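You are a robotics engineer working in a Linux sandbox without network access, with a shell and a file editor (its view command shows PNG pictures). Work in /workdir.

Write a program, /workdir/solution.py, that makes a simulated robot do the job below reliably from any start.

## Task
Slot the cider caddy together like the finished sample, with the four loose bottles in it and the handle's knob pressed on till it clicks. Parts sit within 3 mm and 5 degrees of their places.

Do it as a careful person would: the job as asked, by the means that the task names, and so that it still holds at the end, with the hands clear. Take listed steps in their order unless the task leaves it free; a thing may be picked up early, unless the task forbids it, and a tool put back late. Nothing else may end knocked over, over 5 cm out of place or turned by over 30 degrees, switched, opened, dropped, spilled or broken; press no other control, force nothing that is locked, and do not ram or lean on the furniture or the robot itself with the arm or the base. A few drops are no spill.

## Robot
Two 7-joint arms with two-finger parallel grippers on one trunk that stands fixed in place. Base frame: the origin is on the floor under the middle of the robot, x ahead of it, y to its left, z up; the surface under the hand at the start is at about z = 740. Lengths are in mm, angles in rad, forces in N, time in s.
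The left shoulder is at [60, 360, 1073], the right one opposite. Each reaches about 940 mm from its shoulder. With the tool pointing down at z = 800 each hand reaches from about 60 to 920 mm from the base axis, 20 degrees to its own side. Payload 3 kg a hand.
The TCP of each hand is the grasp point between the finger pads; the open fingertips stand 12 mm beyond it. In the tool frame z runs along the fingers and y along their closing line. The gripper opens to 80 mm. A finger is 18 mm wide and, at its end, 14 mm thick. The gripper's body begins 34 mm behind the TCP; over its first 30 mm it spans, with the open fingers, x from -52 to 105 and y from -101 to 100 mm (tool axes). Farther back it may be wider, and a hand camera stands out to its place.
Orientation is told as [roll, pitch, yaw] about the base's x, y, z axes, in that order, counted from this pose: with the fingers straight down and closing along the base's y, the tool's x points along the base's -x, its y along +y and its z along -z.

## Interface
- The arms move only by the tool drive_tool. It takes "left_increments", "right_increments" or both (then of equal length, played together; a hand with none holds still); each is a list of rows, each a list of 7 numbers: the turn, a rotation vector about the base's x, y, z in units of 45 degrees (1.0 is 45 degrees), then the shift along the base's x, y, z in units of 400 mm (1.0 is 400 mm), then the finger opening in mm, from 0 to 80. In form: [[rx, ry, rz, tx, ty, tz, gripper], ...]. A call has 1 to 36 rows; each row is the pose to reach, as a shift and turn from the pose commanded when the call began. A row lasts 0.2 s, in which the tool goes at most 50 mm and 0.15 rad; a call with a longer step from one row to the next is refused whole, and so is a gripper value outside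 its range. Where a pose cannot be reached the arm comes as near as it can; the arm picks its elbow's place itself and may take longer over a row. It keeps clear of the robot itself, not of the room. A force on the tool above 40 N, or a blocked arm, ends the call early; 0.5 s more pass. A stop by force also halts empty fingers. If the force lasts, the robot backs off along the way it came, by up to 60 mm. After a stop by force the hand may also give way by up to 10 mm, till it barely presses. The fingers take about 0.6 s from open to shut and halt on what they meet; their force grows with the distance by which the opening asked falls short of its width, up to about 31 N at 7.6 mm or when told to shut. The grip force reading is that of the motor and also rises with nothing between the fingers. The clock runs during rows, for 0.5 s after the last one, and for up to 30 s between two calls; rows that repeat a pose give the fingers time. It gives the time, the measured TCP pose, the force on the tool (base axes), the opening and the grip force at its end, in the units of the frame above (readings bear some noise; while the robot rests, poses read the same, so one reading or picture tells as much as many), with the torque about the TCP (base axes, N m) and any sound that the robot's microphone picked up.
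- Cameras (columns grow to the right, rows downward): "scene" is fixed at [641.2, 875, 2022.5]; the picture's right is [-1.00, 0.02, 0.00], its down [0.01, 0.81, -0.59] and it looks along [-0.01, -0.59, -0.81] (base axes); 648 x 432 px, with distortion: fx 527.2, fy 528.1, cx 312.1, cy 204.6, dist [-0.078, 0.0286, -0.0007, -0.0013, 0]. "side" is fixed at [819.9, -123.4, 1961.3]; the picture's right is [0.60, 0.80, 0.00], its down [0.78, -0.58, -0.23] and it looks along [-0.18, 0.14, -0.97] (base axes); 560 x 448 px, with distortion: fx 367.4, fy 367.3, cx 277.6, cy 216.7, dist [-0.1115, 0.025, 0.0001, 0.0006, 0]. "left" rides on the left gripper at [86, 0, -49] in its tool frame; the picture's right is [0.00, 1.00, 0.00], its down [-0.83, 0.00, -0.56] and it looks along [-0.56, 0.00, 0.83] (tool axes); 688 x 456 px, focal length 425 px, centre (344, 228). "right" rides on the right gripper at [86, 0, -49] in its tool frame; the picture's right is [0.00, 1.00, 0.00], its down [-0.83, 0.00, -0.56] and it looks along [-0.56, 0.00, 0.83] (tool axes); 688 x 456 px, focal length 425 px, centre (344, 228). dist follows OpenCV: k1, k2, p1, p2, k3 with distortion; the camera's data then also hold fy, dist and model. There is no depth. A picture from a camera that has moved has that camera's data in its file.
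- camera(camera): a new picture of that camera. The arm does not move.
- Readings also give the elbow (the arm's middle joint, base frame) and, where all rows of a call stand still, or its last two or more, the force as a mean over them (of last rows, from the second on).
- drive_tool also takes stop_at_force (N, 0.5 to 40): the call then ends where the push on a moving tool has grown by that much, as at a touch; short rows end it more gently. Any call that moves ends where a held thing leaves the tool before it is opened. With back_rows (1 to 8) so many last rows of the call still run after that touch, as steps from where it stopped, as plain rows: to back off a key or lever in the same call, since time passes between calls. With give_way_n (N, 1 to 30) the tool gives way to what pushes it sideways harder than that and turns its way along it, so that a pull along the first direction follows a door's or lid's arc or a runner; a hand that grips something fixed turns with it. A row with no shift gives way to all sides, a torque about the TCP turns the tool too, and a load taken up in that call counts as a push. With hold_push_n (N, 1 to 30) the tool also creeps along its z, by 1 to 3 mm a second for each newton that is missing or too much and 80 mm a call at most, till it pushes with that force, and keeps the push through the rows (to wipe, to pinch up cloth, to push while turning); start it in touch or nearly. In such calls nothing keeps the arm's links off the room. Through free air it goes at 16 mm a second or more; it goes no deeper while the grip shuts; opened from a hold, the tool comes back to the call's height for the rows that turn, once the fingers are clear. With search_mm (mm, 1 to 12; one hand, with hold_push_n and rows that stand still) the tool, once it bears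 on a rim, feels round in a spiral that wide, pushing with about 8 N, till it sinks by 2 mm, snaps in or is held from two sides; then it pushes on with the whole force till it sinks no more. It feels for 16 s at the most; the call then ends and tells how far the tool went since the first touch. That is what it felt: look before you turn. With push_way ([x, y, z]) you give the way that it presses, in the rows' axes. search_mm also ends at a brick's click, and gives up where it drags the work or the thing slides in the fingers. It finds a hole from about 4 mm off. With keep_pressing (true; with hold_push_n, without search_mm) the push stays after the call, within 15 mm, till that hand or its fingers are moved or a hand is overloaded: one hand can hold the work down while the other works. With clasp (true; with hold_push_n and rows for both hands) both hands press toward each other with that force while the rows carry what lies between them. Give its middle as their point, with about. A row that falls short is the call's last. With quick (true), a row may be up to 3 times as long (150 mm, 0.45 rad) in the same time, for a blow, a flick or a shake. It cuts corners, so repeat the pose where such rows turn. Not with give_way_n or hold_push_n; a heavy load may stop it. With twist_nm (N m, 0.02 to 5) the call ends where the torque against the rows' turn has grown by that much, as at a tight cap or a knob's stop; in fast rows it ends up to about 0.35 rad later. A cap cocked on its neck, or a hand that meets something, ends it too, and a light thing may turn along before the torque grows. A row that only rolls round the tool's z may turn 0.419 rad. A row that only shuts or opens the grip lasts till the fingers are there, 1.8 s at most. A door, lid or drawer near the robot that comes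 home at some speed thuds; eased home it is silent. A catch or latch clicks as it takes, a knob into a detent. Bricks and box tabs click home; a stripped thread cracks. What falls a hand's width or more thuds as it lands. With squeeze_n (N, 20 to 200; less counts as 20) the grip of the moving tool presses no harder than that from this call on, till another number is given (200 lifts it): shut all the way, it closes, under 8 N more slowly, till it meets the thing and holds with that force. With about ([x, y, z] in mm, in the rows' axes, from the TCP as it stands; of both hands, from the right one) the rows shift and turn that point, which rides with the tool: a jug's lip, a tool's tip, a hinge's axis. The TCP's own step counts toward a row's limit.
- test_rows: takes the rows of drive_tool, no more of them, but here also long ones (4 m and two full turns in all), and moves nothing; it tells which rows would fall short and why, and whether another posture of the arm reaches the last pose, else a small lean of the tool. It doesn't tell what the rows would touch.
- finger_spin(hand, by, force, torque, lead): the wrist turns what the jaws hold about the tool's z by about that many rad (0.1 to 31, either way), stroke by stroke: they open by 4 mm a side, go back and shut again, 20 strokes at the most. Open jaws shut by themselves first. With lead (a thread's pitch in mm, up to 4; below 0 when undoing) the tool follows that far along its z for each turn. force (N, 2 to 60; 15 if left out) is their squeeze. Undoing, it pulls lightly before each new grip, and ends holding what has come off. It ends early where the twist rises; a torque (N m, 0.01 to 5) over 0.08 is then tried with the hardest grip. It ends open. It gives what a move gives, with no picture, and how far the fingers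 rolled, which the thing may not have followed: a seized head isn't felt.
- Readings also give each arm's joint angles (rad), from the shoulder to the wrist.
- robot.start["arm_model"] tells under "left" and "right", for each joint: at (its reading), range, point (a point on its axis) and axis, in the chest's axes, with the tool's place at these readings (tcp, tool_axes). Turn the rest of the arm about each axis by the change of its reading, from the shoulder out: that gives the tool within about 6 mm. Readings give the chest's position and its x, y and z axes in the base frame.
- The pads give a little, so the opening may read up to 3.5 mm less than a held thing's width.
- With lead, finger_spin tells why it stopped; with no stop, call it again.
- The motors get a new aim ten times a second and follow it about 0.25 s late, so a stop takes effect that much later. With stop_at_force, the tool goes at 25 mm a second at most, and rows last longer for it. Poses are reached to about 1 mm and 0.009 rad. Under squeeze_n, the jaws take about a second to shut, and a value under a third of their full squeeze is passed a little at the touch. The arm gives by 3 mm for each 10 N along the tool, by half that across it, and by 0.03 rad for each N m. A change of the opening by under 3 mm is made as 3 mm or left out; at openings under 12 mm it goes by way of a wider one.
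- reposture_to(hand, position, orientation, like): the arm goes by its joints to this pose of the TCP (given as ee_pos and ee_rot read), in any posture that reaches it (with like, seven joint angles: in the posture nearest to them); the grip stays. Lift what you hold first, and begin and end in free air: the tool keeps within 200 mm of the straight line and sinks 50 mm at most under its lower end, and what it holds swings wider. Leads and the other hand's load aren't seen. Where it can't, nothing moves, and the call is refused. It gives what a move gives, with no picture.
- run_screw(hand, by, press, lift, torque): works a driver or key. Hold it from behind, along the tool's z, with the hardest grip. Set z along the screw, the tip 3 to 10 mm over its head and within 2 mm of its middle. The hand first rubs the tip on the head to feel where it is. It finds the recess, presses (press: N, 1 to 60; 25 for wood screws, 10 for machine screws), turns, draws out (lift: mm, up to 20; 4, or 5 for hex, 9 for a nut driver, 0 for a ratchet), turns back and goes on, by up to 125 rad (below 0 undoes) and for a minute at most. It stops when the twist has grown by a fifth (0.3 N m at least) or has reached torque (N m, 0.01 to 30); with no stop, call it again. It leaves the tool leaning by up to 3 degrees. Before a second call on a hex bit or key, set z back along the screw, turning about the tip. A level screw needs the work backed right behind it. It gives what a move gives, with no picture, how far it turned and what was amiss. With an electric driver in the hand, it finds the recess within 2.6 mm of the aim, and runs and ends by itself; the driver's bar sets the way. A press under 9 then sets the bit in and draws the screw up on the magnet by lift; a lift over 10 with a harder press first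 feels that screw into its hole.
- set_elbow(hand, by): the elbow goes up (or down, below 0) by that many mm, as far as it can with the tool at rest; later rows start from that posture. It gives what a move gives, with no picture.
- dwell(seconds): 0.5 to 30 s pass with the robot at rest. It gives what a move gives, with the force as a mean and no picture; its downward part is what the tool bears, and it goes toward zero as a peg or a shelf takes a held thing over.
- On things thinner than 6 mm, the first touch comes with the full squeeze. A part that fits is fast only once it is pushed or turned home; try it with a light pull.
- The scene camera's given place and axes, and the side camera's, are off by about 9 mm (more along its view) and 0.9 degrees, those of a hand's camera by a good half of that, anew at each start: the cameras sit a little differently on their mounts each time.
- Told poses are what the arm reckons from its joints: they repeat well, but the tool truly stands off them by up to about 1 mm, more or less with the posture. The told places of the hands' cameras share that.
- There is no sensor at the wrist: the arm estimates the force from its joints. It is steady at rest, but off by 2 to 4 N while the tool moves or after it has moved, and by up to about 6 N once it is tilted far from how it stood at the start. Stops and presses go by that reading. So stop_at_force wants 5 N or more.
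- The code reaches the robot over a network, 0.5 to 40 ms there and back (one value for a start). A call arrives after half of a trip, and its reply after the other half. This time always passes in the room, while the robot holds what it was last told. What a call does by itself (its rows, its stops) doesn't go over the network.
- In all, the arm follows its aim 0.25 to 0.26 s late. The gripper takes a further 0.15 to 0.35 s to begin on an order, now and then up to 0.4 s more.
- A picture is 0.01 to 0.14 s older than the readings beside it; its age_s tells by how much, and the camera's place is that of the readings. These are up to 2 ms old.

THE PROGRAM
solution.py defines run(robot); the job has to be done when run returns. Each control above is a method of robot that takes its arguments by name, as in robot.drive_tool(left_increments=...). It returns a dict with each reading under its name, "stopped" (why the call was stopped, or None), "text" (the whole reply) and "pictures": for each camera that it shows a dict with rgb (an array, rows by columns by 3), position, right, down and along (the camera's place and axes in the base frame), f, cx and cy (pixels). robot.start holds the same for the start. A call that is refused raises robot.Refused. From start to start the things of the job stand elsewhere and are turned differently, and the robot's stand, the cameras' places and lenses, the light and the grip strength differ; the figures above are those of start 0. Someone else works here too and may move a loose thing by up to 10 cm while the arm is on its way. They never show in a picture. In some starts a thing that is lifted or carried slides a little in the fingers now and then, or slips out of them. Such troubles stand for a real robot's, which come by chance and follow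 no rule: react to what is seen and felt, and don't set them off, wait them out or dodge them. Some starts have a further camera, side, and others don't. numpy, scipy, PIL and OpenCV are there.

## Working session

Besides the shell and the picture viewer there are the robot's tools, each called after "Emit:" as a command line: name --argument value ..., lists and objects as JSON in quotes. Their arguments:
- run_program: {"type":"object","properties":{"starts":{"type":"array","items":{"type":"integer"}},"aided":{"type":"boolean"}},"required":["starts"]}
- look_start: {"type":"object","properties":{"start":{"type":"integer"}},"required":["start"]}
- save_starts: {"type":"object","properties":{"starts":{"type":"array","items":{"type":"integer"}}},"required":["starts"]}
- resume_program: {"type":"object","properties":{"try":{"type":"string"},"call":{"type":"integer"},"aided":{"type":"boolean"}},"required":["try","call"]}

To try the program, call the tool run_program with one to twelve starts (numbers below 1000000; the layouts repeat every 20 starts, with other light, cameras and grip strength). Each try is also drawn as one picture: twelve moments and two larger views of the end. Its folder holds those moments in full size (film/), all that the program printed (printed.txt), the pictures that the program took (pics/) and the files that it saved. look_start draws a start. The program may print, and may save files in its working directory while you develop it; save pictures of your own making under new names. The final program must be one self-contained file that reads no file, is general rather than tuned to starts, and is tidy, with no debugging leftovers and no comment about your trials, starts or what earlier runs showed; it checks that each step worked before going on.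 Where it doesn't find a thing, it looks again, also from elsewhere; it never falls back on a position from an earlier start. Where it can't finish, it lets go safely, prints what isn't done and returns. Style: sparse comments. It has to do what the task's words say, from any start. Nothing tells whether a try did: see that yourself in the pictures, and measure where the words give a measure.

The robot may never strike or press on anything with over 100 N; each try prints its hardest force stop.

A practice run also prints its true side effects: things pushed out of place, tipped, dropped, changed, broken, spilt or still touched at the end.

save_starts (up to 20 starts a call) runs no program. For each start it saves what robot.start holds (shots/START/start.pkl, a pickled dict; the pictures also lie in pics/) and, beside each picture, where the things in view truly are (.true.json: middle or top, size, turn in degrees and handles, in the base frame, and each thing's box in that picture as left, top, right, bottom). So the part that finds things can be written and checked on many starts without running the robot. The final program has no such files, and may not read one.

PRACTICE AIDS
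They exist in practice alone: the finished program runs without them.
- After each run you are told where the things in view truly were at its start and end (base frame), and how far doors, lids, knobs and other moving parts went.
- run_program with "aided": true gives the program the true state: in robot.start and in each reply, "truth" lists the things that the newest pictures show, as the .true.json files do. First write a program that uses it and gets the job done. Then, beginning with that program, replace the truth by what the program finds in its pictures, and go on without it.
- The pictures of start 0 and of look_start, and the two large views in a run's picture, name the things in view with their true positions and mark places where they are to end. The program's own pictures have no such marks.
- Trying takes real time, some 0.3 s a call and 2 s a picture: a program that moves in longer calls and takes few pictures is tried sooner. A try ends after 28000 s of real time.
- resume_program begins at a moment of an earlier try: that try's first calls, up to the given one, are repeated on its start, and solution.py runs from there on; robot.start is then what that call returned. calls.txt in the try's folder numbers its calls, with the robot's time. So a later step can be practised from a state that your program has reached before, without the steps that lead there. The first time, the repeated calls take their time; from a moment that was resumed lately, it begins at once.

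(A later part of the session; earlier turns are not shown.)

```bash
cd /workdir && sed -n 370,740p src/h_job.py
```

```text
        return -unit(self.way(seat)[-1] * [1, 1, seat.shape is not END])

    def short(self, seat, thing, step=0 * Z):
        """How far a part still has to go in to get to this offset from its place."""
        return (self.goal(seat)[:3, 3] + step - thing.p) @ self.inward(seat)

    def sits(self, seat):
        shift, degrees = self.error(seat)
        if seat.shape is END and any(s.thing for s in self.seats if s.shape is PEG):
            return True
        return shift < 2.7 and degrees < 4 and (seat.shape is not KNOB or self.clicked)

    def adopt(self, thing):
        """Counts a thing as part of the caddy if it is in an open seat, or well on its way in; returns whether it did."""
        for seat in self.seats:
            if self.laid and seat.shape is thing.shape and not seat.thing:
                T = nearest_twin(thing.shape, thing.T, self.goal(seat))
                short = self.short(seat, thing)
                shift, degrees = gap(shifted(T, short * self.inward(seat)), self.goal(seat))
                if -12 < short < seat.depth and shift < 6 + short / 8 and degrees < 10:
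                    seat.thing, seat.corrections, thing.T = thing, 0, T
                    return True
        return False

    def lay_floor(self):
        """Clears a site for the work and puts the floor there."""
        if self.site is None:
            self.floor = self.loose(FLOOR)[0]
            self.site, self.to_slide = self.choose_site()
        if any(self.shift(thing) for thing in self.crowd(self.site)):
            return
        for stand, goal in self.to_slide.items():
            if norm(stand.p - goal[:3, 3]) < 6 or self.slide(stand, goal):
                del self.to_slide[stand]
            return
        plan = self.plan(self.floor, self.site, UP, limit=20)
        if not self.stands_at(self.site):
            if not plan.arm:
                raise Stuck("no way to move the caddy's floor")
            self.pick(plan)
            return self.set_down(plan.arm, self.site @ plan.put)
        self.floor.T = nearest_twin(FLOOR, self.floor.T, self.site)
        self.laid = True

    def tool_for(self, arm, seat, twin, step):
        return shifted(self.goal(seat) @ twin, step) @ inv(arm.hold)

    def look(self, arm):
        in_cell = arm.held.shape is BOTTLE and arm.held.p[2] < TABLE + 60
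        self.watch(arm, [arm.snap(), arm.other.snap()], play=IN_HAND * (0.02 if in_cell else 1))

    def watch_seat(self, arm, seat, twin):
        self.send_watcher(arm, self.goal(seat), self.going(self.tool_for(arm, seat, twin, 0 * Z), self.way(seat)))

    def line_up(self, arm, seat, twin, step):
        """Brings the held part to an offset from its place, by what both cameras have just shown."""
        for _ in range(3):
            tool = self.tool_for(arm, seat, twin, step)
            shift, degrees = gap(arm.held.T, tool @ arm.hold)
            arm.settle(tool)
            if shift < 2 and degrees < 1:
                return
            self.look(arm)

    def push_home(self, arm, seat, twin, aside=0 * Z):
        """Takes the held part the last of its way; returns whether it got there."""
        if seat.shape is KNOB:
            return self.press(arm, seat, twin)
        if seat.shape is HANDLE:
            self.back_up(arm, -END_X - 6, -1, 32, self.tool_for(arm, seat, twin, 0 * Z))
        if seat.shape is END and arm.held.p[2] > TABLE + 3:
            arm.feel(-11 * Z, 6, 1.0)
            arm.settle(shifted(arm.T, 0.2 * Z))
        extra, force = {END: (2.5, 7), HANDLE: (0.0, 14)}.get(seat.shape, (1.0, 7))
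        for _ in range(2):
            home = (self.tool_for(arm, seat, twin, aside) - arm.T)[:3, 3] * [1, 1, seat.shape is not END]
            stopped = arm.feel(home + extra * self.inward(seat), force, 2.5)
            self.look(arm)
            short = self.short(seat, arm.held)
            note("pushed", stopped, arm.force, arm.other.force, short)
            if not 2.2 < short < 6:
                break
        if seat.shape is HANDLE:
            self.stand_off(arm.other, -1)
            self.watch_seat(arm, seat, twin)
        return short < 2.2

    def draw_back(self, arm, seat, step):
        """Draws the held part straight back to an offset from its place."""
        arm.feel(self.short(seat, arm.held, step) * self.inward(seat), 10)
        self.look(arm)
        if self.short(seat, arm.held, step) < -6:
            thing = arm.held
            self.let_go(arm)
            raise Lost(thing, "is stuck on its way in")

    def insert(self, arm, seat, twin, station=0):
        """Takes the held part in from a station of its way; where it catches, draws it back and tries a little aside."""
        asides = list(ASIDE)
        self.look(arm)
        self.mind_hold(arm, self.goal(seat) @ twin)
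        while asides:
            aside = self.floor.T[:3, :3] @ np.roll([*asides[0], 0], int(seat.shape in (END, HANDLE, KNOB)))
            self.line_up(arm, seat, twin, self.way(seat)[station] + aside)
            if station == len(seat.way) - 1:
                if self.push_home(arm, seat, twin, aside):
                    return
            else:
                step = self.way(seat)[station + 1]
                arm.feel((self.tool_for(arm, seat, twin, step + aside) - arm.T)[:3, 3], 7)
                self.look(arm)
                if self.short(seat, arm.held, step) < 4:
                    station += 1
                    continue
            note("caught", station)
            asides.pop(0)
            self.draw_back(arm, seat, self.way(seat)[station])
        arm.move(self.tool_for(arm, seat, twin, self.way(seat)[0]), speed=6)
        raise Trouble(f"the {seat.shape.name} does not go in")

    def back_up(self, arm, x, side, opening, last):
        """Sets the other hand's fingers against the caddy on the handle's line, at x from this side; arm will get as far as last."""
        other, out = arm.other, side * self.floor.T[:3, 0]

        def stand(off, yaw):
            return hand_pose(apply(self.floor.T, (x, 0, HOLE_Z)) + (9.3 + off) * out, heading(self.floor.T) + yaw, 0, PAD)

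        tools, their = [stand(0, yaw) for yaw in (0, 180)], (last, arm.chain.solve([last])[0][0])
        q, awkward = other.chain.solve(tools)
        yaw = 180 * np.argmin(awkward + [8 * ramp(other.apart(T, joints, opening, their=their), 40, 0) for T, joints in zip(tools, q)])
        off = next((off for off in range(12, 60, 4) if other.room(stand(off, yaw), self.caddy(), opening) > 6), 12)
        other.travel(shifted(stand(off, yaw), 45 * Z), opening)
        other.move(stand(off, yaw), speed=10)
        self.look(arm)
        other.settle(stand(off, yaw))
        other.feel(-off * out, 10, 2)
        note("backed up", yaw, off, step_between(stand(0, yaw), other.T))

    def stand_off(self, arm, side):
        arm.move(shifted(arm.T, 12 * side * self.floor.T[:3, 0]), speed=4)
        arm.move(shifted(arm.T, 45 * Z), speed=12)

    def squeeze(self, arm, seat):
        """Brings both hands together along the handle, a little at a time, till the knob clicks or the push is too hard."""
        other, inward = arm.other, self.inward(seat)
        line, stand, idle = arm.T[:3, 3], other.T[:3, 3], (other.force - arm.force) @ inward / 2
        for _ in range(70):
            push, yielded = (other.force - arm.force) @ inward / 2 - idle, (other.T[:3, 3] - stand) @ inward
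            astray = np.cross(inward, np.cross(arm.T[:3, 3] - line, inward))
            note("press", round(push, 1), round(yielded, 1), round(self.short(seat, arm.held), 1), astray, arm.force, other.force, arm.width)
            if push > 32 or self.short(seat, arm.held) < -9:
                break
            reply = arm.drive_both(shifted(arm.aim, (1.0 if yielded < 1 else 0.4) * inward - 0.5 * astray),
                                   shifted(other.aim, -np.clip(0.5 * yielded + 0.3 * (push > 2), 0, 1) * inward))
            if clicked(reply):
                return True
        return False

    def press(self, arm, seat, twin):
        """Presses the knob on with the other hand behind the handle, then stands the ends upright; returns whether it clicked."""
        other, inward = arm.other, self.inward(seat)
        self.back_up(arm, seat.anchors[0].T[0, 3], 1, 0, self.tool_for(arm, seat, twin, 0 * Z))
        self.look(arm)
        reply = arm.drive(arm.paced([self.tool_for(arm, seat, twin, -5 * inward)], 2), stop_at_force=8)
        self.clicked = self.clicked or clicked(reply) or (self.short(seat, arm.held) < 9 and self.squeeze(arm, seat))
        arm.drive_both(arm.T, shifted(other.T, 0.5 * inward))
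        self.stand_off(other, 1)
        self.watch_seat(arm, seat, twin)
        if self.clicked:
            self.look(arm)
            note("centre", self.short(seat, arm.held))
            arm.settle(shifted(arm.T, self.short(seat, arm.held) * inward))
            self.back_up(arm, END_X - 6, -1, 32, arm.T)
            self.stand_off(other, -1)
            self.watch_seat(arm, seat, twin)
        return self.clicked

    def leave(self, arm, seat):
        """Lets go of a part in its place and measures how it sits."""
        thing = arm.held
        self.let_go(arm)
        seat.thing, thing.T = thing, self.goal(seat)
        quality = self.watch(arm, [arm.snap(), arm.other.snap()], {thing: 2 * PLAY[thing.shape]})
        if not shows(quality, thing):
            seat.thing = None
            raise Lost(thing)
        note("placed", thing.name, self.error(seat), step_between(self.floor.T @ seat.T, thing.T) * [1, 1, 1, 57, 57, 57])

    def fill(self, seat, plan):
        arm = plan.arm
        note("fill", plan.thing.name, arm.side + "+" * bool(plan.giver), round(plan.cost, 1), plan.grasp.T[:3, 3], plan.grasp.T[:3, 2])
        self.pick(plan)
        arm.travel(self.tool_for(arm, seat, plan.put, self.way(seat)[0]))
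        self.watch_seat(arm, seat, plan.put)
        self.insert(arm, seat, plan.put)
        self.leave(arm, seat)

    def correct(self, seat):
        """Takes hold of a part that sits askew or short of its place and eases it home."""
        thing, far = seat.thing, self.short(seat, seat.thing) > 6
        seat.corrections += 1
        plan = self.plan(thing, self.goal(seat), self.way(seat) if far else [], limit=14, arms=self.arms_for(seat))
        note("correct", thing.name, self.error(seat), plan.cost)
        if not plan.arm:
            return
        self.inspected = 0
        arm, twin = plan.arm, inv(self.goal(seat)) @ nearest_twin(seat.shape, self.goal(seat), thing.T @ plan.taken)
        self.take_hold(plan)
        seat.thing = None
        self.watch_seat(arm, seat, twin)
        self.look(arm)
        back = max(self.short(seat, thing), -3 * self.inward(seat)[2])
        arm.settle(self.tool_for(arm, seat, twin, -back * self.inward(seat)))
        if not self.push_home(arm, seat, twin) and far:
            self.draw_back(arm, seat, self.way(seat)[-1])
            self.insert(arm, seat, twin, len(seat.way) - 1)
        self.leave(arm, seat)

    def inspect(self):
        """Measures every part of the caddy from four sides."""
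        views = self.look_round(self.caddy(), 300, 4)
        self.watch(self.right, views, {t: 2 * PLAY[t.shape] for t in self.caddy() if not self.hidden(t)})
        self.inspected = len(self.caddy())
        note("inspect", *[f"{s.shape.name} {self.error(s)[0]:.1f}/{self.error(s)[1]:.1f}" for s in self.seats if s.thing])

    def make_way(self, plan, in_hand=False):
        return bool(plan.arm) and self.clear(self.sweep(plan, in_hand), plan.thing)

    def serve(self, seat, plan):
        if plan.arm:
            self.fill(seat, plan)
        return bool(plan.arm)

    def work_on(self, seat):
        """Fills a seat, else makes room for that or brings a part within better reach; returns whether anything was done."""
        parts, goal, way = self.loose(seat.shape), self.goal(seat), self.way(seat)

        def handover(ignored):
            return min((self.plan_handover(t, goal, way, ignored, arms=self.arms_for(seat)) for t in parts), key=lambda plan: plan.cost)

        if self.serve(seat, self.plan_seat(seat)) or self.make_way(self.plan_seat(seat, self.small())):
            return True
        onward = self.plan_seat(seat, self.small(), in_hand=True, leeway=6)
        return bool(onward.arm) and (
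            self.make_way(onward, in_hand=True)
            or (seat.shape not in BOARDS and any(self.regrasp(t, onward) for t in parts))
            or self.serve(seat, self.plan_seat(seat, leeway=6)) or self.serve(seat, handover(()))
            or (seat.shape in BOARDS and any(self.regrasp(t, onward) for t in parts))
            or any(self.regrasp(t, onward, both_hands=True) for t in parts)
            or any(self.make_way(plan) for t in parts for arm in self.arms for plan in self.takes(arm, t, self.small())[:1])
            or self.serve(seat, self.plan_seat(seat, leeway=20)) or any(self.drag(t) for t in parts))

    def advance(self):
        """Does the next step; returns False when none is left."""
        if not self.laid:
            self.lay_floor()
            return True
        seats, self.site = self.open_seats(), self.floor.T
        if (not seats or seats[0].shape is HANDLE) and self.inspected != len(self.caddy()):
            self.inspect()
        for seat in self.seats:
            if seat.thing and seat.corrections < 2 and not self.sits(seat):
                self.correct(seat)
                return True
        if seats and not any(self.work_on(seat) for seat in seats):
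            raise Stuck(f"no way to bring the {seats[0].shape.name} to its place")
        return bool(seats)

    def put_away(self, arm):
        """Puts down what an arm holds, wherever there is room."""
        thing, arm.grasp = arm.held, Grasp(inv(arm.hold), arm.grasp.width)
        arm.feel(40 * Z, 10, 5)
        self.park(arm.other)
        for lie in lies(thing.shape):
            for spot in self.spots(thing, lie, [Thing(WORK, self.site)]):
                twin = self.putting(arm, arm.grasp, thing.shape, spot, UP, arm.obstacles())[1]
                if twin is not None:
                    with suppress(NoWay):
                        return self.set_down(arm, spot @ twin)
        raise Stuck(f"no place to put the {thing.name} down")

    def free_hands(self):
        """Empties the hands and lifts them clear."""
        for arm in sorted(self.arms, key=lambda arm: bool(arm.held)):
            if arm.held and not self.adopt(arm.held):
                self.put_away(arm)
            elif arm.opening == 0 and arm.width > 3:
                arm.held = None
                arm.grip(min(arm.width + 14, 80))
            if arm.T[2, 3] < TABLE + 260:
                arm.feel(-50 * arm.T[:3, 2], 10, 5)
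                arm.feel(Z * max(1, TABLE + 260 - arm.T[2, 3]), 10, 5)

    def recover(self):
        """Frees the hands and finds what is missing, and whatever that has knocked."""
        self.free_hands()
        sought = []
        while self.missing:
            thing, point = self.missing[0], self.missing[0].middle
            for seat in self.seats:
                seat.thing = None if seat.thing is thing else seat.thing
            views = self.find_caddy() if thing is self.floor and len(self.caddy()) > 1 else self.find_again(thing)
            self.adopt(thing)
            sought.append(self.missing.pop(0))
            self.missing += [t for t in self.review(point, views) if t not in sought + self.missing]

    def learn_from(self, trouble):
        """Notes what has to be sought, and shuns a grasp that has failed."""
        plan, self.attempt = self.attempt, None
        if isinstance(trouble, Lost) and trouble.thing not in self.missing:
            self.missing.append(trouble.thing)
        if plan and not (isinstance(trouble, Slipped) and plan.grasp in GRASPS[plan.thing.shape]):
            self.misses.update([(plan.thing, plan.arm), (plan.thing, plan.arm, plan.grasp)])

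    def build(self):
        troubled, setbacks = False, 0
        for _ in range(90):
            try:
                if troubled or self.missing:
                    self.recover()
                troubled, self.attempt, self.known_takes = False, None, {}
                if not self.advance():
                    return
            except Trouble as trouble:
                print(f"Setback: {trouble}.")
                note("TROUBLE", trouble)
                self.learn_from(trouble)
                troubled, setbacks = True, setbacks + 1
                if setbacks > 20:
                    break
        raise Stuck("too many setbacks")

    def withdraw(self):
        """Lets go of what is still held, on whatever lies below, and takes both hands clear."""
        with suppress(Trouble, Stuck):
            self.free_hands()
        for arm in self.arms:
            with suppress(Trouble):
                if arm.held:
                    arm.feel(Z * (TABLE - arm.T[2, 3]), 6)
                    self.let_go(arm)
        for arm in self.arms:
            with suppress(Trouble):
                self.park(arm)

    def report(self):
        for seat in self.seats:
            if not seat.thing:
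                print(f"Not done: one {seat.shape.name} is not in the caddy.")
            elif np.any(np.array(self.error(seat)) > (3, 5)):
                print(f"Not done: one {seat.shape.name} sits %.1f mm and %.1f degrees off its place." % self.error(seat))
        print("The knob clicked home." if self.clicked else "Not done: the knob has not clicked home.")


def run(robot):
    job = Job(robot)
    try:
        job.survey()
        job.build()
    except (Trouble, Stuck) as reason:
        print(f"Cannot go on: {reason}.")
    job.withdraw()
    job.report()
```

```bash
cd /workdir && cat src/e_arm.py; cat mock.py; cat tf.py
```

```text
# ---------------------------------------------------------------- arms

class Trouble(Exception):
    """A step did not go as planned."""


class NoWay(Trouble):
    """An arm cannot get there; nothing has moved."""


class Lost(Trouble):
    """A thing is not where it was thought to be."""

    def __init__(self, thing, what="is not where it was"):
        super().__init__(f"the {thing.name} {what}")
        self.thing = thing


class Slipped(Lost):
    def __init__(self, thing):
        super().__init__(thing, "slipped out of the fingers")


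def hand_pose(p, yaw=0.0, pitch=0.0, pad=0.0):
    """Fingers down at p, turned by yaw and then tipped so that they point ahead by pitch."""
    return at(*p, yaw) @ spin(Y, -pitch) @ pose(R=DOWN) @ at(z=-pad)


def viewpoint(target, yaw, elevation, distance):
    T = hand_pose((0, 0, 0), yaw, 55.8 - elevation)
    return shifted(T, np.asarray(target) - apply(T @ LENS, Z * distance))


def yaw_of(T):
    """The turn about the vertical, apart from any lean."""
    R = T[:3, :3] @ DOWN
    return np.degrees(np.arctan2(R[1, 0] - R[0, 1], R[0, 0] + R[1, 1]))


def between(a, b, limit=40.0):
    """The gap between two things, looked at no farther than limit."""
    if norm(a.middle - b.middle) - a.shape.radius - b.shape.radius > limit:
        return limit
    for one, other in ((a, b), (b, a)):
        points = apply(inv(other.T) @ one.T, one.shape.hull)
        points = points[np.all((points > other.shape.low - limit) & (points < other.shape.high + limit), 1)]
        if len(points):
            limit = min(limit, other.shape.distance(points).min())
        if limit <= 0:
            break
    return limit


class Chain:
    """An arm's kinematics; the robot leans toward the posture EASY, each joint by its WEIGHT."""
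    EASY, WEIGHT = np.array([-0.6, 0, 0, 2.0, -0.4, 1.4, 0.15]), np.array([1.4, 0, 1.7, 0.3, 1.1, 0.3, 0.8])
    BALLS = np.array([90, 90, 80, 68, 62, 62, 62, 54, 56])

    def __init__(self, model, chest, sign):
        self.sign = sign
        self.zero, self.range = np.array(model["at"]), np.array(model["range"])
        self.points, self.axes = apply(chest, model["point"]), unit(np.array(model["axis"]) @ chest[:3, :3].T)
        self.tool = chest @ pose(model["tcp"], np.array(model["tool_axes"]).T)
        self.shoulder = self.points[0]
        self.K = np.array([np.cross(np.eye(3), axis) for axis in self.axes])

    def forward(self, q):
        R, t = np.tile(np.eye(3), (len(q), 1, 1)), np.zeros((len(q), 3))
        points, axes = [], []
        for K, point, axis, angle in zip(self.K, self.points, self.axes, (q - self.zero).T):
            points.append(R @ point + t)
            axes.append(R @ axis)
            R = R @ (np.eye(3) + np.sin(angle)[:, None, None] * K + (1 - np.cos(angle))[:, None, None] * (K @ K))
            t = points[-1] - R @ point
        return R @ self.tool[:3, :3], R @ self.tool[:3, 3] + t, np.stack(points, 1), np.stack(axes, 1)

    def bearing(self, T):
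        wrist = apply(T, -207 * Z) - self.shoulder
        return np.degrees(np.arctan2(wrist[1], wrist[0]))

    def twist(self, T):
        """The hand's yaw, counted so that it stays within the last joint's range."""
        middle = self.bearing(T) - 45 * self.sign
        return middle + wrap(yaw_of(T) - middle)

    def solve(self, poses):
        """Elbow-up joint angles for each pose, and how awkward they are (inf: out of reach)."""
        poses = np.array(poses)
        q = np.array([[-self.sign * rad(self.bearing(T)), 0.3, 0, 1.8, 0, 1.0, self.sign * rad(self.twist(T) - self.bearing(T))]
                      for T in poses])
        for pull in [1e-3] * 18 + [0] * 2:
            R, p, points, axes = self.forward(q)
            error = np.c_[(poses[:, :3, 3] - p) / 300, Rotation.from_matrix(poses[:, :3, :3] @ R.transpose(0, 2, 1)).as_rotvec()]
            J = np.concatenate([np.cross(axes, p[:, None] - points) / 300, axes], 2)
            H = J @ J.transpose(0, 2, 1) + np.diag(self.WEIGHT + 0.7) * 1e-3
            b = J @ error[..., None] - (pull * self.WEIGHT * (q - self.EASY))[..., None]
            step = np.linalg.solve(H, b)[..., 0]
            q += step * np.minimum(1, 0.5 / np.maximum(np.abs(step).max(1, keepdims=True), 1e-9))
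            q[:, 3] = np.maximum(q[:, 3], 0.6)
        spare = np.minimum(q - self.range[:, 0], self.range[:, 1] - q).min(1)
        awkward = 2 * ramp(spare, 0.7, 0.1) + 2 * ramp(q[:, 3], 1.3, 0.8) + 2 * ramp(q[:, 5], 0.45, 0) + ramp(np.abs(q[:, 4]), 1.2, 2.4)
        return q, np.where((norm(error, axis=1) < 0.01) & (spare > 0.1) & (q[:, 3] > 0.78), awkward, np.inf)

    def links(self, q):
        """Centres of the BALLS that cover the forearm, its side plate and the wrist."""
        R, p, points, axes = (part[0] for part in self.forward(q[None]))
        forearm = np.linspace(points[3], points[4], 6)
        return np.r_[forearm, [points[4] + 76 * axes[5], forearm[3:5].mean(0) + 72 * axes[5], p - 225 * R[:, 2]]]


class Arm:
    def __init__(self, robot, side, things):
        self.robot, self.side, self.things = robot, side, things
        self.sign = 1 if side == "left" else -1
        start = robot.start
        self.chain = Chain(start["arm_model"][side], pose(start["chest position"], np.array(start["chest axes"]).T), self.sign)
        self.mount, self.other = Mount(), None
        self.held = self.hold = self.grasp = None
        self.opening = 80.0
        self.read(start)
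        self.aim = self.T
        self.home = hand_pose((290, 610 * self.sign, 1130))

    def read(self, reply):
        if self.side + "_ee_pos" in reply:
            self.T = pose(reply[self.side + "_ee_pos"], Rotation.from_euler("xyz", reply[self.side + "_ee_rot"]).as_matrix() @ DOWN)
            self.force, self.width = np.array(reply[self.side + "_force"]), reply[self.side + "_width"]
            self.q = np.array(reply[self.side + "_joint angles"])
            if self.held:
                self.held.T = self.T @ self.hold

    def call(self, control, **arguments):
        try:
            reply = getattr(self.robot, control)(**arguments)
        except self.robot.Refused as refusal:
            raise Trouble(f"the robot refused a move: {refusal}")
        for arm in (self, self.other):
            arm.read(reply)
        for arm in (self, self.other):
            if arm.held and (arm.width < arm.grasp.width - 6 or f"({arm.side} hand): the held thing left" in reply["text"]):
                thing, arm.held = arm.held, None
                self.aim, self.other.aim = self.T, self.other.T
                raise Slipped(thing)
        return reply

    def rows(self, poses):
        rows, last = [], np.zeros(3)
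        for T in poses:
            v = turn_of(T[:3, :3] @ self.aim[:3, :3].T)
            last = min(v, v - 2 * np.pi * unit(v), key=lambda w: norm(w - last))
            rows.append([*(last / (np.pi / 4)).tolist(), *((T - self.aim)[:3, 3] / 400).tolist(), float(self.opening)])
        return rows

    def drive(self, poses, **options):
        """Plays poses as rows; returns the last reply."""
        while True:
            count = next((k for k, T in enumerate(poses[:36]) if gap(self.aim, T)[1] > 150), 36)
            reply = self.call("drive_tool", **{self.side + "_increments": self.rows(poses[:count])}, **options)
            self.aim, poses = trued(poses[:count][-1]), poses[count:]
            if reply["stopped"] or gap(self.aim, self.T)[0] > 12:
                self.aim, poses = self.T, []
            if not poses:
                return reply

    def drive_both(self, mine, theirs):
        goals = {self: mine, self.other: theirs}
        reply = self.call("drive_tool", **{arm.side + "_increments": arm.rows([T] * 3) for arm, T in goals.items()})
        for arm, T in goals.items():
            arm.aim = arm.T if reply["stopped"] else T
        return reply

    def line(self, A, B, mm, degrees):
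        """Poses from A to B; the hand turns the way that its last joint allows."""
        yaws = [self.chain.twist(T) for T in (A, B)]
        if abs(wrap(yaws[1] - yaws[0])) < 20:
            yaws[1] = yaws[0] + wrap(yaws[1] - yaws[0])
        a, b = (pose(T[:3, 3], turn(-Z * rad(yaw)) @ T[:3, :3]) for T, yaw in zip((A, B), yaws))
        count = int(max(gap(a, b)[0] / mm, (gap(a, b)[1] + abs(yaws[1] - yaws[0])) / degrees)) + 1
        shares = np.arange(1, count + 1) / count
        steps = [blend(a, b, s) for s in shares]
        return [pose(T[:3, 3], turn(Z * rad(np.interp(s, (0, 1), yaws))) @ T[:3, :3]) for T, s in zip(steps, shares)]

    def paced(self, waypoints, speed):
        """Rows through the waypoints at speed (mm a row), easing in and out of each."""
        picks = []
        for A, B in zip((self.aim, *waypoints), waypoints):
            fine, k, stride = self.line(A, B, speed / 8, min(speed / 5, 8.0) / 8), -1, 0
            while k < len(fine) - 1:
                stride = max(1, min(8, stride + 2, (len(fine) - k) // 2))
                k += stride
                picks.append(fine[k])
        return picks

    def move(self, *waypoints, speed=36.0, opening=None):
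        self.opening = self.opening if opening is None else opening
        reply = self.drive(self.paced(waypoints, speed))
        off = gap(self.T, waypoints[-1])
        if reply["stopped"] or off[0] > 4 or off[1] > 2:
            self.aim = self.T
            raise Trouble(f"the {self.side} arm was stopped: {reply['stopped'] or 'out of reach'}")
        self.aim = blend(self.aim, self.T, 0.25)

    def settle(self, T):
        self.move(T, speed=12)
        for _ in range(2):
            shift, degrees = gap(self.T, T)
            if shift < 0.5 and degrees < 0.3:
                break
            self.drive([pose(self.aim[:3, 3] + (T - self.T)[:3, 3], T[:3, :3] @ self.T[:3, :3].T @ self.aim[:3, :3])])

    def feel(self, by, force=6.0, speed=4.0):
        """Goes straight on till something pushes back; returns whether it did."""
        count = int(norm(by) / speed) + 1
        return bool(self.drive([shifted(self.aim, by * k / count) for k in range(1, count + 1)], stop_at_force=force)["stopped"])

    def grip(self, opening):
        self.opening = opening
        self.drive([self.aim] * 2)

    def take(self, thing, hold, grasp):
        self.held, self.hold, self.grasp = thing, trued(hold), grasp
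        thing.T = self.T @ hold

    def release(self):
        self.held = None
        self.grip(self.grasp.release)

    def snap(self):
        picture = self.robot.camera(camera=self.side)["pictures"][self.side]
        return View(picture, self.T, self.mount, fingers(BLIND, self.T, self.width) + self.other.body()[:3])

    def body(self, T=None, width=None, load=None):
        """The hand, and what it holds (load: shape and its pose in the tool frame), as things."""
        T, width = self.T if T is None else T, self.width if width is None else width
        if load is None and self.held:
            load = self.held.shape, self.hold
        return [Thing(PALM, T)] + fingers(FINGER, T, width) + ([Thing(load[0], T @ load[1])] if load else [])

    def room(self, T, things, width=None, load=None, q=None, limit=30.0):
        """The least gap between the arm at T and the things or the table."""
        for part in self.body(T, width, load):
            limit = min(limit, part.lowest - TABLE)
            for thing in things:
                limit = between(part, thing, limit)
                if limit <= 0:
                    return limit
        if q is not None:
            balls = self.chain.links(q)
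            near = [t for t in things if (norm(balls - t.middle, axis=1) - Chain.BALLS).min() < t.shape.radius + limit]
            limit = min(limit, *((gaps - Chain.BALLS).min() for gaps in [balls[:, 2] - TABLE] + [t.distance(balls) for t in near]))
        return limit

    def apart(self, T, q, width=None, load=None, their=None):
        """The least gap between the arm at T and the other arm, as it stands or at their (pose, joint angles)."""
        their_T, their_q = their or (self.other.T, self.other.q)
        mine, theirs = self.body(T, width, load), self.other.body(their_T)
        my_balls, their_balls = self.chain.links(q), self.other.chain.links(their_q)
        gaps = [(norm(my_balls[:, None] - their_balls, axis=2) - Chain.BALLS[:, None] - Chain.BALLS).min()]
        gaps += [(part.distance(balls) - Chain.BALLS).min() for parts, balls in ((mine, their_balls), (theirs, my_balls)) for part in parts]
        return min(gaps + [between(a, b, 60) for a in mine for b in theirs])

    def obstacles(self, but=()):
        return [t for t in self.things if t not in (self.held, self.other.held, *but)]

    def reaches(self, poses):
        """Asks the robot whether the arm can follow these poses from where it stands."""
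        picks = np.unique(np.linspace(0, len(poses) - 1, 30).round().astype(int))
        try:
            reply = self.robot.test_rows(**{self.side + "_increments": self.rows([poses[k] for k in picks])})
        except self.robot.Refused:
            return True
        return "fall short" not in reply["text"]

    def stepping_stones(self, goal):
        """Poses by way of which the hand may get from where it is to the goal."""
        stones, heights = [], (820, 860, 900, 940, 980, 1020, 1060, 1120, 1190)[0 if self.held else 2:]
        for end in (self.T, goal):
            inward = unit((self.chain.shoulder - end[:3, 3]) * [1, 1, 0])
            for T in (end, end @ at(z=-70)):
                stones += [T] + [shifted(T, Z * (z - T[2, 3])) for z in heights if z > T[2, 3] + 20]
            stones += [hand_pose(end[:3, 3] * [1, 1, 0] + inward * by + Z * z, self.chain.twist(end)) for by in (0, 120) for z in heights[::-2]]
        for share, x, z in itertools.product((0.25, 0.75), (420, 600), heights[::-2]):
            y, yaw = (1 - share) * np.array([self.T[1, 3], self.chain.twist(self.T)]) + share * np.array([goal[1, 3], self.chain.twist(goal)])
            stones.append(hand_pose((x, y, z), yaw))
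        return [T for T in stones if T is not self.T and T is not goal]

    def route(self, goal, width, narrow):
        """Waypoints to the goal; narrow (mm) is how far from its ends the way may stay as tight as they are."""
        things = self.obstacles()
        nodes = [self.T, goal] + self.stepping_stones(goal)
        q, awkward = self.chain.solve(nodes)
        ends = [(T, self.room(T, things, width, q=joints), self.apart(T, joints, width)) for T, joints in zip(nodes[:2], q)]

        def clear(T, joints):
            extra = [0.11 * max(0, np.dot(gap(T, end), (1, 2.5)) - narrow) - 2 for end, _, _ in ends]
            room, apart = (min(wish, *(end[k] + e for end, e in zip(ends, extra))) for k, wish in ((1, 22), (2, 45)))
            return self.room(T, things, width, q=joints, limit=room + 1) >= room and self.apart(T, joints, width) >= apart

        def passable(A, B):
            path = self.line(A, B, 18, 7)
            q, awkward = self.chain.solve(path)
            return np.isfinite(awkward[2 * (A is self.T):]).all() and all(clear(path[k], q[k]) for k in np.argsort([T[2, 3] for T in path]))

        if not np.isfinite(awkward[1]):
            return None
        nodes = nodes[:2] + [T for T, joints, a in zip(nodes[2:], q[2:], awkward[2:]) if np.isfinite(a) and clear(T, joints)]
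        points, yaws = np.array([T[:3, 3] for T in nodes]), np.array([self.chain.twist(T) for T in nodes])
        leans = np.array([turn(-Z * rad(yaw)) @ T[:3, 2] for T, yaw in zip(nodes, yaws)])
        lowest = np.array([min(part.lowest for part in self.body(T, width)) for T in nodes]) - TABLE
        ways = points[:, None] - points
        cost = 60 + norm(ways, axis=2) + np.abs(yaws[:, None] - yaws) + 250 * norm(leans[:, None] - leans, axis=2)
        cost *= 1 + bool(self.held) * (lowest[:, None] + lowest) / 200
        checked, refusals = set(), 0
        for attempt in range(200):
            too_low = np.minimum(lowest[:, None], lowest) < max(2 * attempt - 120, 0 if self.held else 145)
            previous, chain = dijkstra(cost + 5 * norm(ways[..., :2], axis=2) * too_low, indices=0, return_predecessors=True)[1], [1]
            while chain[0] > 0:
                chain.insert(0, previous[chain[0]])
            if chain[0] < 0:
                break
            legs = list(zip(chain, chain[1:]))
            for leg in legs:
                if leg not in checked and not passable(nodes[leg[0]], nodes[leg[1]]):
                    cost[leg] = np.inf
                    break
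                checked.add(leg)
            else:
                if self.reaches([T for i, j in legs for T in self.line(nodes[i], nodes[j], 18, 7)]):
                    return [nodes[k] for k in chain[1:]]
                cost[max(legs, key=lambda leg: cost[leg])] = np.inf
                refusals += 1
                if refusals > 5:
                    break

    def strayed(self):
        return np.abs(self.q - self.chain.solve([self.T])[0][0]).max() > 0.7

    def raise_elbow(self):
        self.call("set_elbow", hand=self.side, by=150)
        self.aim = self.T

    def travel(self, goal, opening=None):
        """Goes to a pose in free air by a clear way."""
        width = self.width if self.held or opening is None else max(self.width, opening)
        remedies = [self.raise_elbow] + [self.park] * (goal is not self.home)
        while not (route := next(filter(None, (self.route(goal, width, narrow) for narrow in (0, 110, 260))), None)):
            if not (remedies and self.strayed()):
                raise NoWay(f"no clear way for the {self.side} arm")
            remedies.pop(0)()
        self.move(*route, speed=30 if self.held else 44, opening=opening)

    def park(self):
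        if gap(self.T, self.home)[0] > 10:
            self.travel(self.home)
        if self.strayed():
            with suppress(Trouble):
                self.call("reposture_to", hand=self.side, position=self.home[:3, 3].tolist(), orientation=[0.0, 0.0, 0.0],
                          like=self.chain.solve([self.home])[0][0].tolist())
            self.aim = self.T
from dev import *
import traceback,warnings
warnings.simplefilter("ignore")
class Mock:
    class Refused(Exception): pass
    def __init__(s,st):
        s.start=pickle.load(open(f'/workdir/shots/{st}/start.pkl','rb'));s.o={k:v for k,v in s.start.items() if k.startswith(('left','right'))};s.n=0;s.t=0;s.cmd={}
    def setT(s,h,T):
        s.o[h+'_ee_pos']=T[:3,3].copy();s.o[h+'_ee_rot']=Rotation.from_matrix(T[:3,:3]@DOWN).as_euler('xyz')
        s.o[h+'_joint angles']=getattr(s.job,h).chain.solve([T])[0][0]
    def drive_tool(s,**k):
        s.n+=1
        for h in('left','right'):
            r=k.get(h+'_increments')
            if r:
                a=getattr(s.job,h);s.t+=len(r)*.2+.5;r=r[-1];T=pose(a.aim[:3,3]+np.array(r[3:6])*400,turn(np.array(r[:3])*np.pi/4)@a.aim[:3,:3]);s.setT(h,T)
                s.o[h+'_width']=r[6] if r[6]>0 else getattr(a,'want',0)*(a.held is not None or a.width>0 and a.opening==0 and np.abs(r[:6]).max()<1e-6)
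        return dict(s.o,stopped=None,text='',heard='snap')
    def test_rows(s,**k): s.n+=1;return {'text':''}
    def set_elbow(s,**k): return dict(s.o,stopped=None,text='')
    def reposture_to(s,**k): return dict(s.o,stopped=None,text='')
class MJob(Job):
    def spot_check(s,thing,views): return 0,0
    def watch(s,*a,**k): return {t:(1,100) for t in s.things}
    def close_on(s,arm,thing,grasp): arm.want=grasp.width-1;return super().close_on(arm,thing,grasp)
    def sits(s,seat): return True
    def advance(s):
        s.k=getattr(s,'k',0)+1;pickle.dump(([(t.name,t.T) for t in s.things],None,s.outline),open(f'/tmp/stuck{s.st}_{s.k}.pkl','wb'));return super().advance()
def mjob(st):
    r=Mock(st);j=MJob(r);r.job=j;j.st=st
    th,_,ol=pickle.load(open(f'/workdir/worlds/{st}.pkl','rb'))
    j.things+=[Thing(SH[n],T) for n,T in th];j.outline=ol;j.sample=j.things[1:16]
    for a in j.arms:
        r.setT(a.side,a.home);a.read(r.o);a.aim=a.T;a.snap=(lambda a:lambda:Eye(a.T,a.mount,[]))(a)
    return j,r
def top(j,extra=(),S=.8):
    im=np.full((int(800*S),int(1400*S),3),255,np.uint8)
    px=lambda p:np.round(np.c_[(700-p[:,1])*S,(1150-p[:,0])*S]).astype(np.int32)
    cv2.polylines(im,[px(j.outline)],True,(0,0,0))
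    ps=[(patch,t.shape.solids[0].colour) for t in j.things for patch in np.split(apply(t.T,t.shape.corners),t.shape.cuts)]
    for p,c in sorted(ps,key=lambda x:x[0][:,2].max()): cv2.fillPoly(im,[px(p)],PAL[min(c,5)].tolist())
    for p in extra:
        for q in px(p): cv2.circle(im,tuple(q.tolist()),1,(255,0,255),-1)
    return im
def why(e,n=3):
    tb=e.__traceback__
    while tb.tb_next: tb=tb.tb_next
    L=tb.tb_frame.f_locals
    if 'goal' not in L or not isinstance(L['self'],Arm): return
    a=L['self'];goal=L['goal'];print(a.T[:3,3],a.T[:3,2],goal[:3,3],goal[:3,2],a.chain.twist(a.T),a.chain.twist(goal))
    R=list(a.routes(goal))
    for route in [R[1],R[len(R)//2],R[-3]][:n]:
        path=[a.T]
        for T in route: path+=a.line(path[-1],T,18,7)
        q,aw=a.chain.solve(path);print([T[:3,3].round() for T in route],''.join('.' if np.isfinite(x) else 'X' for x in aw))
        print(' '.join('%d'%a.room(T,a.obstacles(),L['width'],q=qq) for T,qq in zip(path,q)))
        print('apart',min(a.apart(T,qq,L['width']) for T,qq in zip(path,q)))
def endjob(run,st,tag='end'):
    import shutil
    th,_,ol=pickle.load(open(f'/workdir/runs/{run:03d}_start{st}/{tag}.pkl','rb'))
    j,r=mjob(st%20);del j.things[:];j.things+=[Thing(SH[n],T) for n,T in th];j.outline=ol;j.sample=j.things[1:16]
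    j.floor=j.things[0];j.site=j.floor.T
    for s in j.seats:
        for t in j.loose(s.shape):
            if norm(t.middle-apply(j.floor.T@s.T,s.shape.middle))<6: s.thing=t;break
    return j,r
_mv=Arm.move
def _move(s,*w,**k):
    if s.held and len(w) and k.get('speed')==30: HI.append(int(max(Thing(s.held.shape,T@s.hold).lowest for T in w)-TABLE))
    return _mv(s,*w,**k)
HI=[];Arm.move=_move
# tf.py seed n : mock with one part lying at a random place when its turn comes
from mock import *
import signal
class TO(BaseException): pass
def h(*a): raise TO('timeout')
signal.signal(signal.SIGALRM,h)
def staged(st,shape,rng):
    j,r=mjob(st);NOTE_FILE[0]=open('/dev/null','w')
    j.floor=j.loose(FLOOR)[0]
    f=f'/tmp/site{st}.pkl'
    if not os.path.exists(f):
        site,sl=j.choose_site();pickle.dump((site,[(j.things.index(t),T) for t,T in sl.items()]),open(f,'wb'))
    site,sl=pickle.load(open(f,'rb'));j.site=site
    for k,T in sl: j.slide_by(j.things[k],T[:3,3]-j.things[k].p)
    for t in j.crowd(site): t.T=next(j.spots(t,lies(t.shape)[0],[Thing(WORK,site)]))
    j.floor.T=site;j.laid=True
    seats=[s for s in j.seats if s.shape is shape];seat=seats[rng.integers(len(seats))]
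    for s in j.seats[:j.seats.index(seat)]:
        t=min(j.loose(s.shape),key=lambda t:norm(t.p-j.goal(s)[:3,3]));t.T=j.goal(s);s.thing=t
    j.inspected=len(j.caddy())
    thing=min(j.loose(shape),key=lambda t:norm(t.p-j.goal(seat)[:3,3]));a,b=thing.middle,apply(j.goal(seat),shape.middle)
    L=lies(shape)
    for _ in range(999):
        k=rng.integers(1,len(L)) if len(L)>1 else 0
        p=a+(b-a)*rng.random()+rng.normal(size=3)*60;thing.T=levelled(shape,at(*p[:2],TABLE,rng.random()*360)@L[k]) if k!=2 or shape is not KNOB else at(*p[:2],TABLE)@L[k]
        if inset(j.outline,thing.hull).min()>0 and all(between(thing,t,5)>0 for t in j.things if t is not thing): break
    NOTE_FILE[0]=None
    return j,seat,thing,k
if __name__=='__main__':
  for n in map(int,sys.argv[1:]):
    rng=np.random.default_rng(n);shape=[LOWER,END,PEG,RAIL,BOTTLE,HANDLE,KNOB,UPPER][n%8];st=[0,1,3,5,9,14,16,19][rng.integers(8)]
    j,seat,thing,k=staged(st,shape,rng);t0=time.time()
    print('=====',f'{n}/{st}/{shape.name[:3]}{k}/{thing.middle[0]:.0f},{thing.middle[1]:.0f}/gap{min(between(thing,t,60) for t in j.things if t is not thing):.0f}');signal.alarm(200)
    im=top(j,[thing.hull],.5);j.things[:]=[t for t in j.things if t is thing or t not in j.loose(shape)]
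    try:
        for _ in range(8):
            try: j.advance();j.missing.clear()
            except Trouble as e:
                print('T:',e,[f.name for f in traceback.extract_tb(e.__traceback__)][2:]);j.learn_from(e);j.recover()
            if thing in j.caddy(): break
        else: raise Stuck('loop')
    except (Trouble,Stuck,TO) as e:
        print("FAIL",e,[f.name for f in traceback.extract_tb(e.__traceback__)][2:]);cv2.imwrite(f'v/f{n}.png',im)
    signal.alarm(0);print('cpu %.0f'%(time.time()-t0),flush=True)
```

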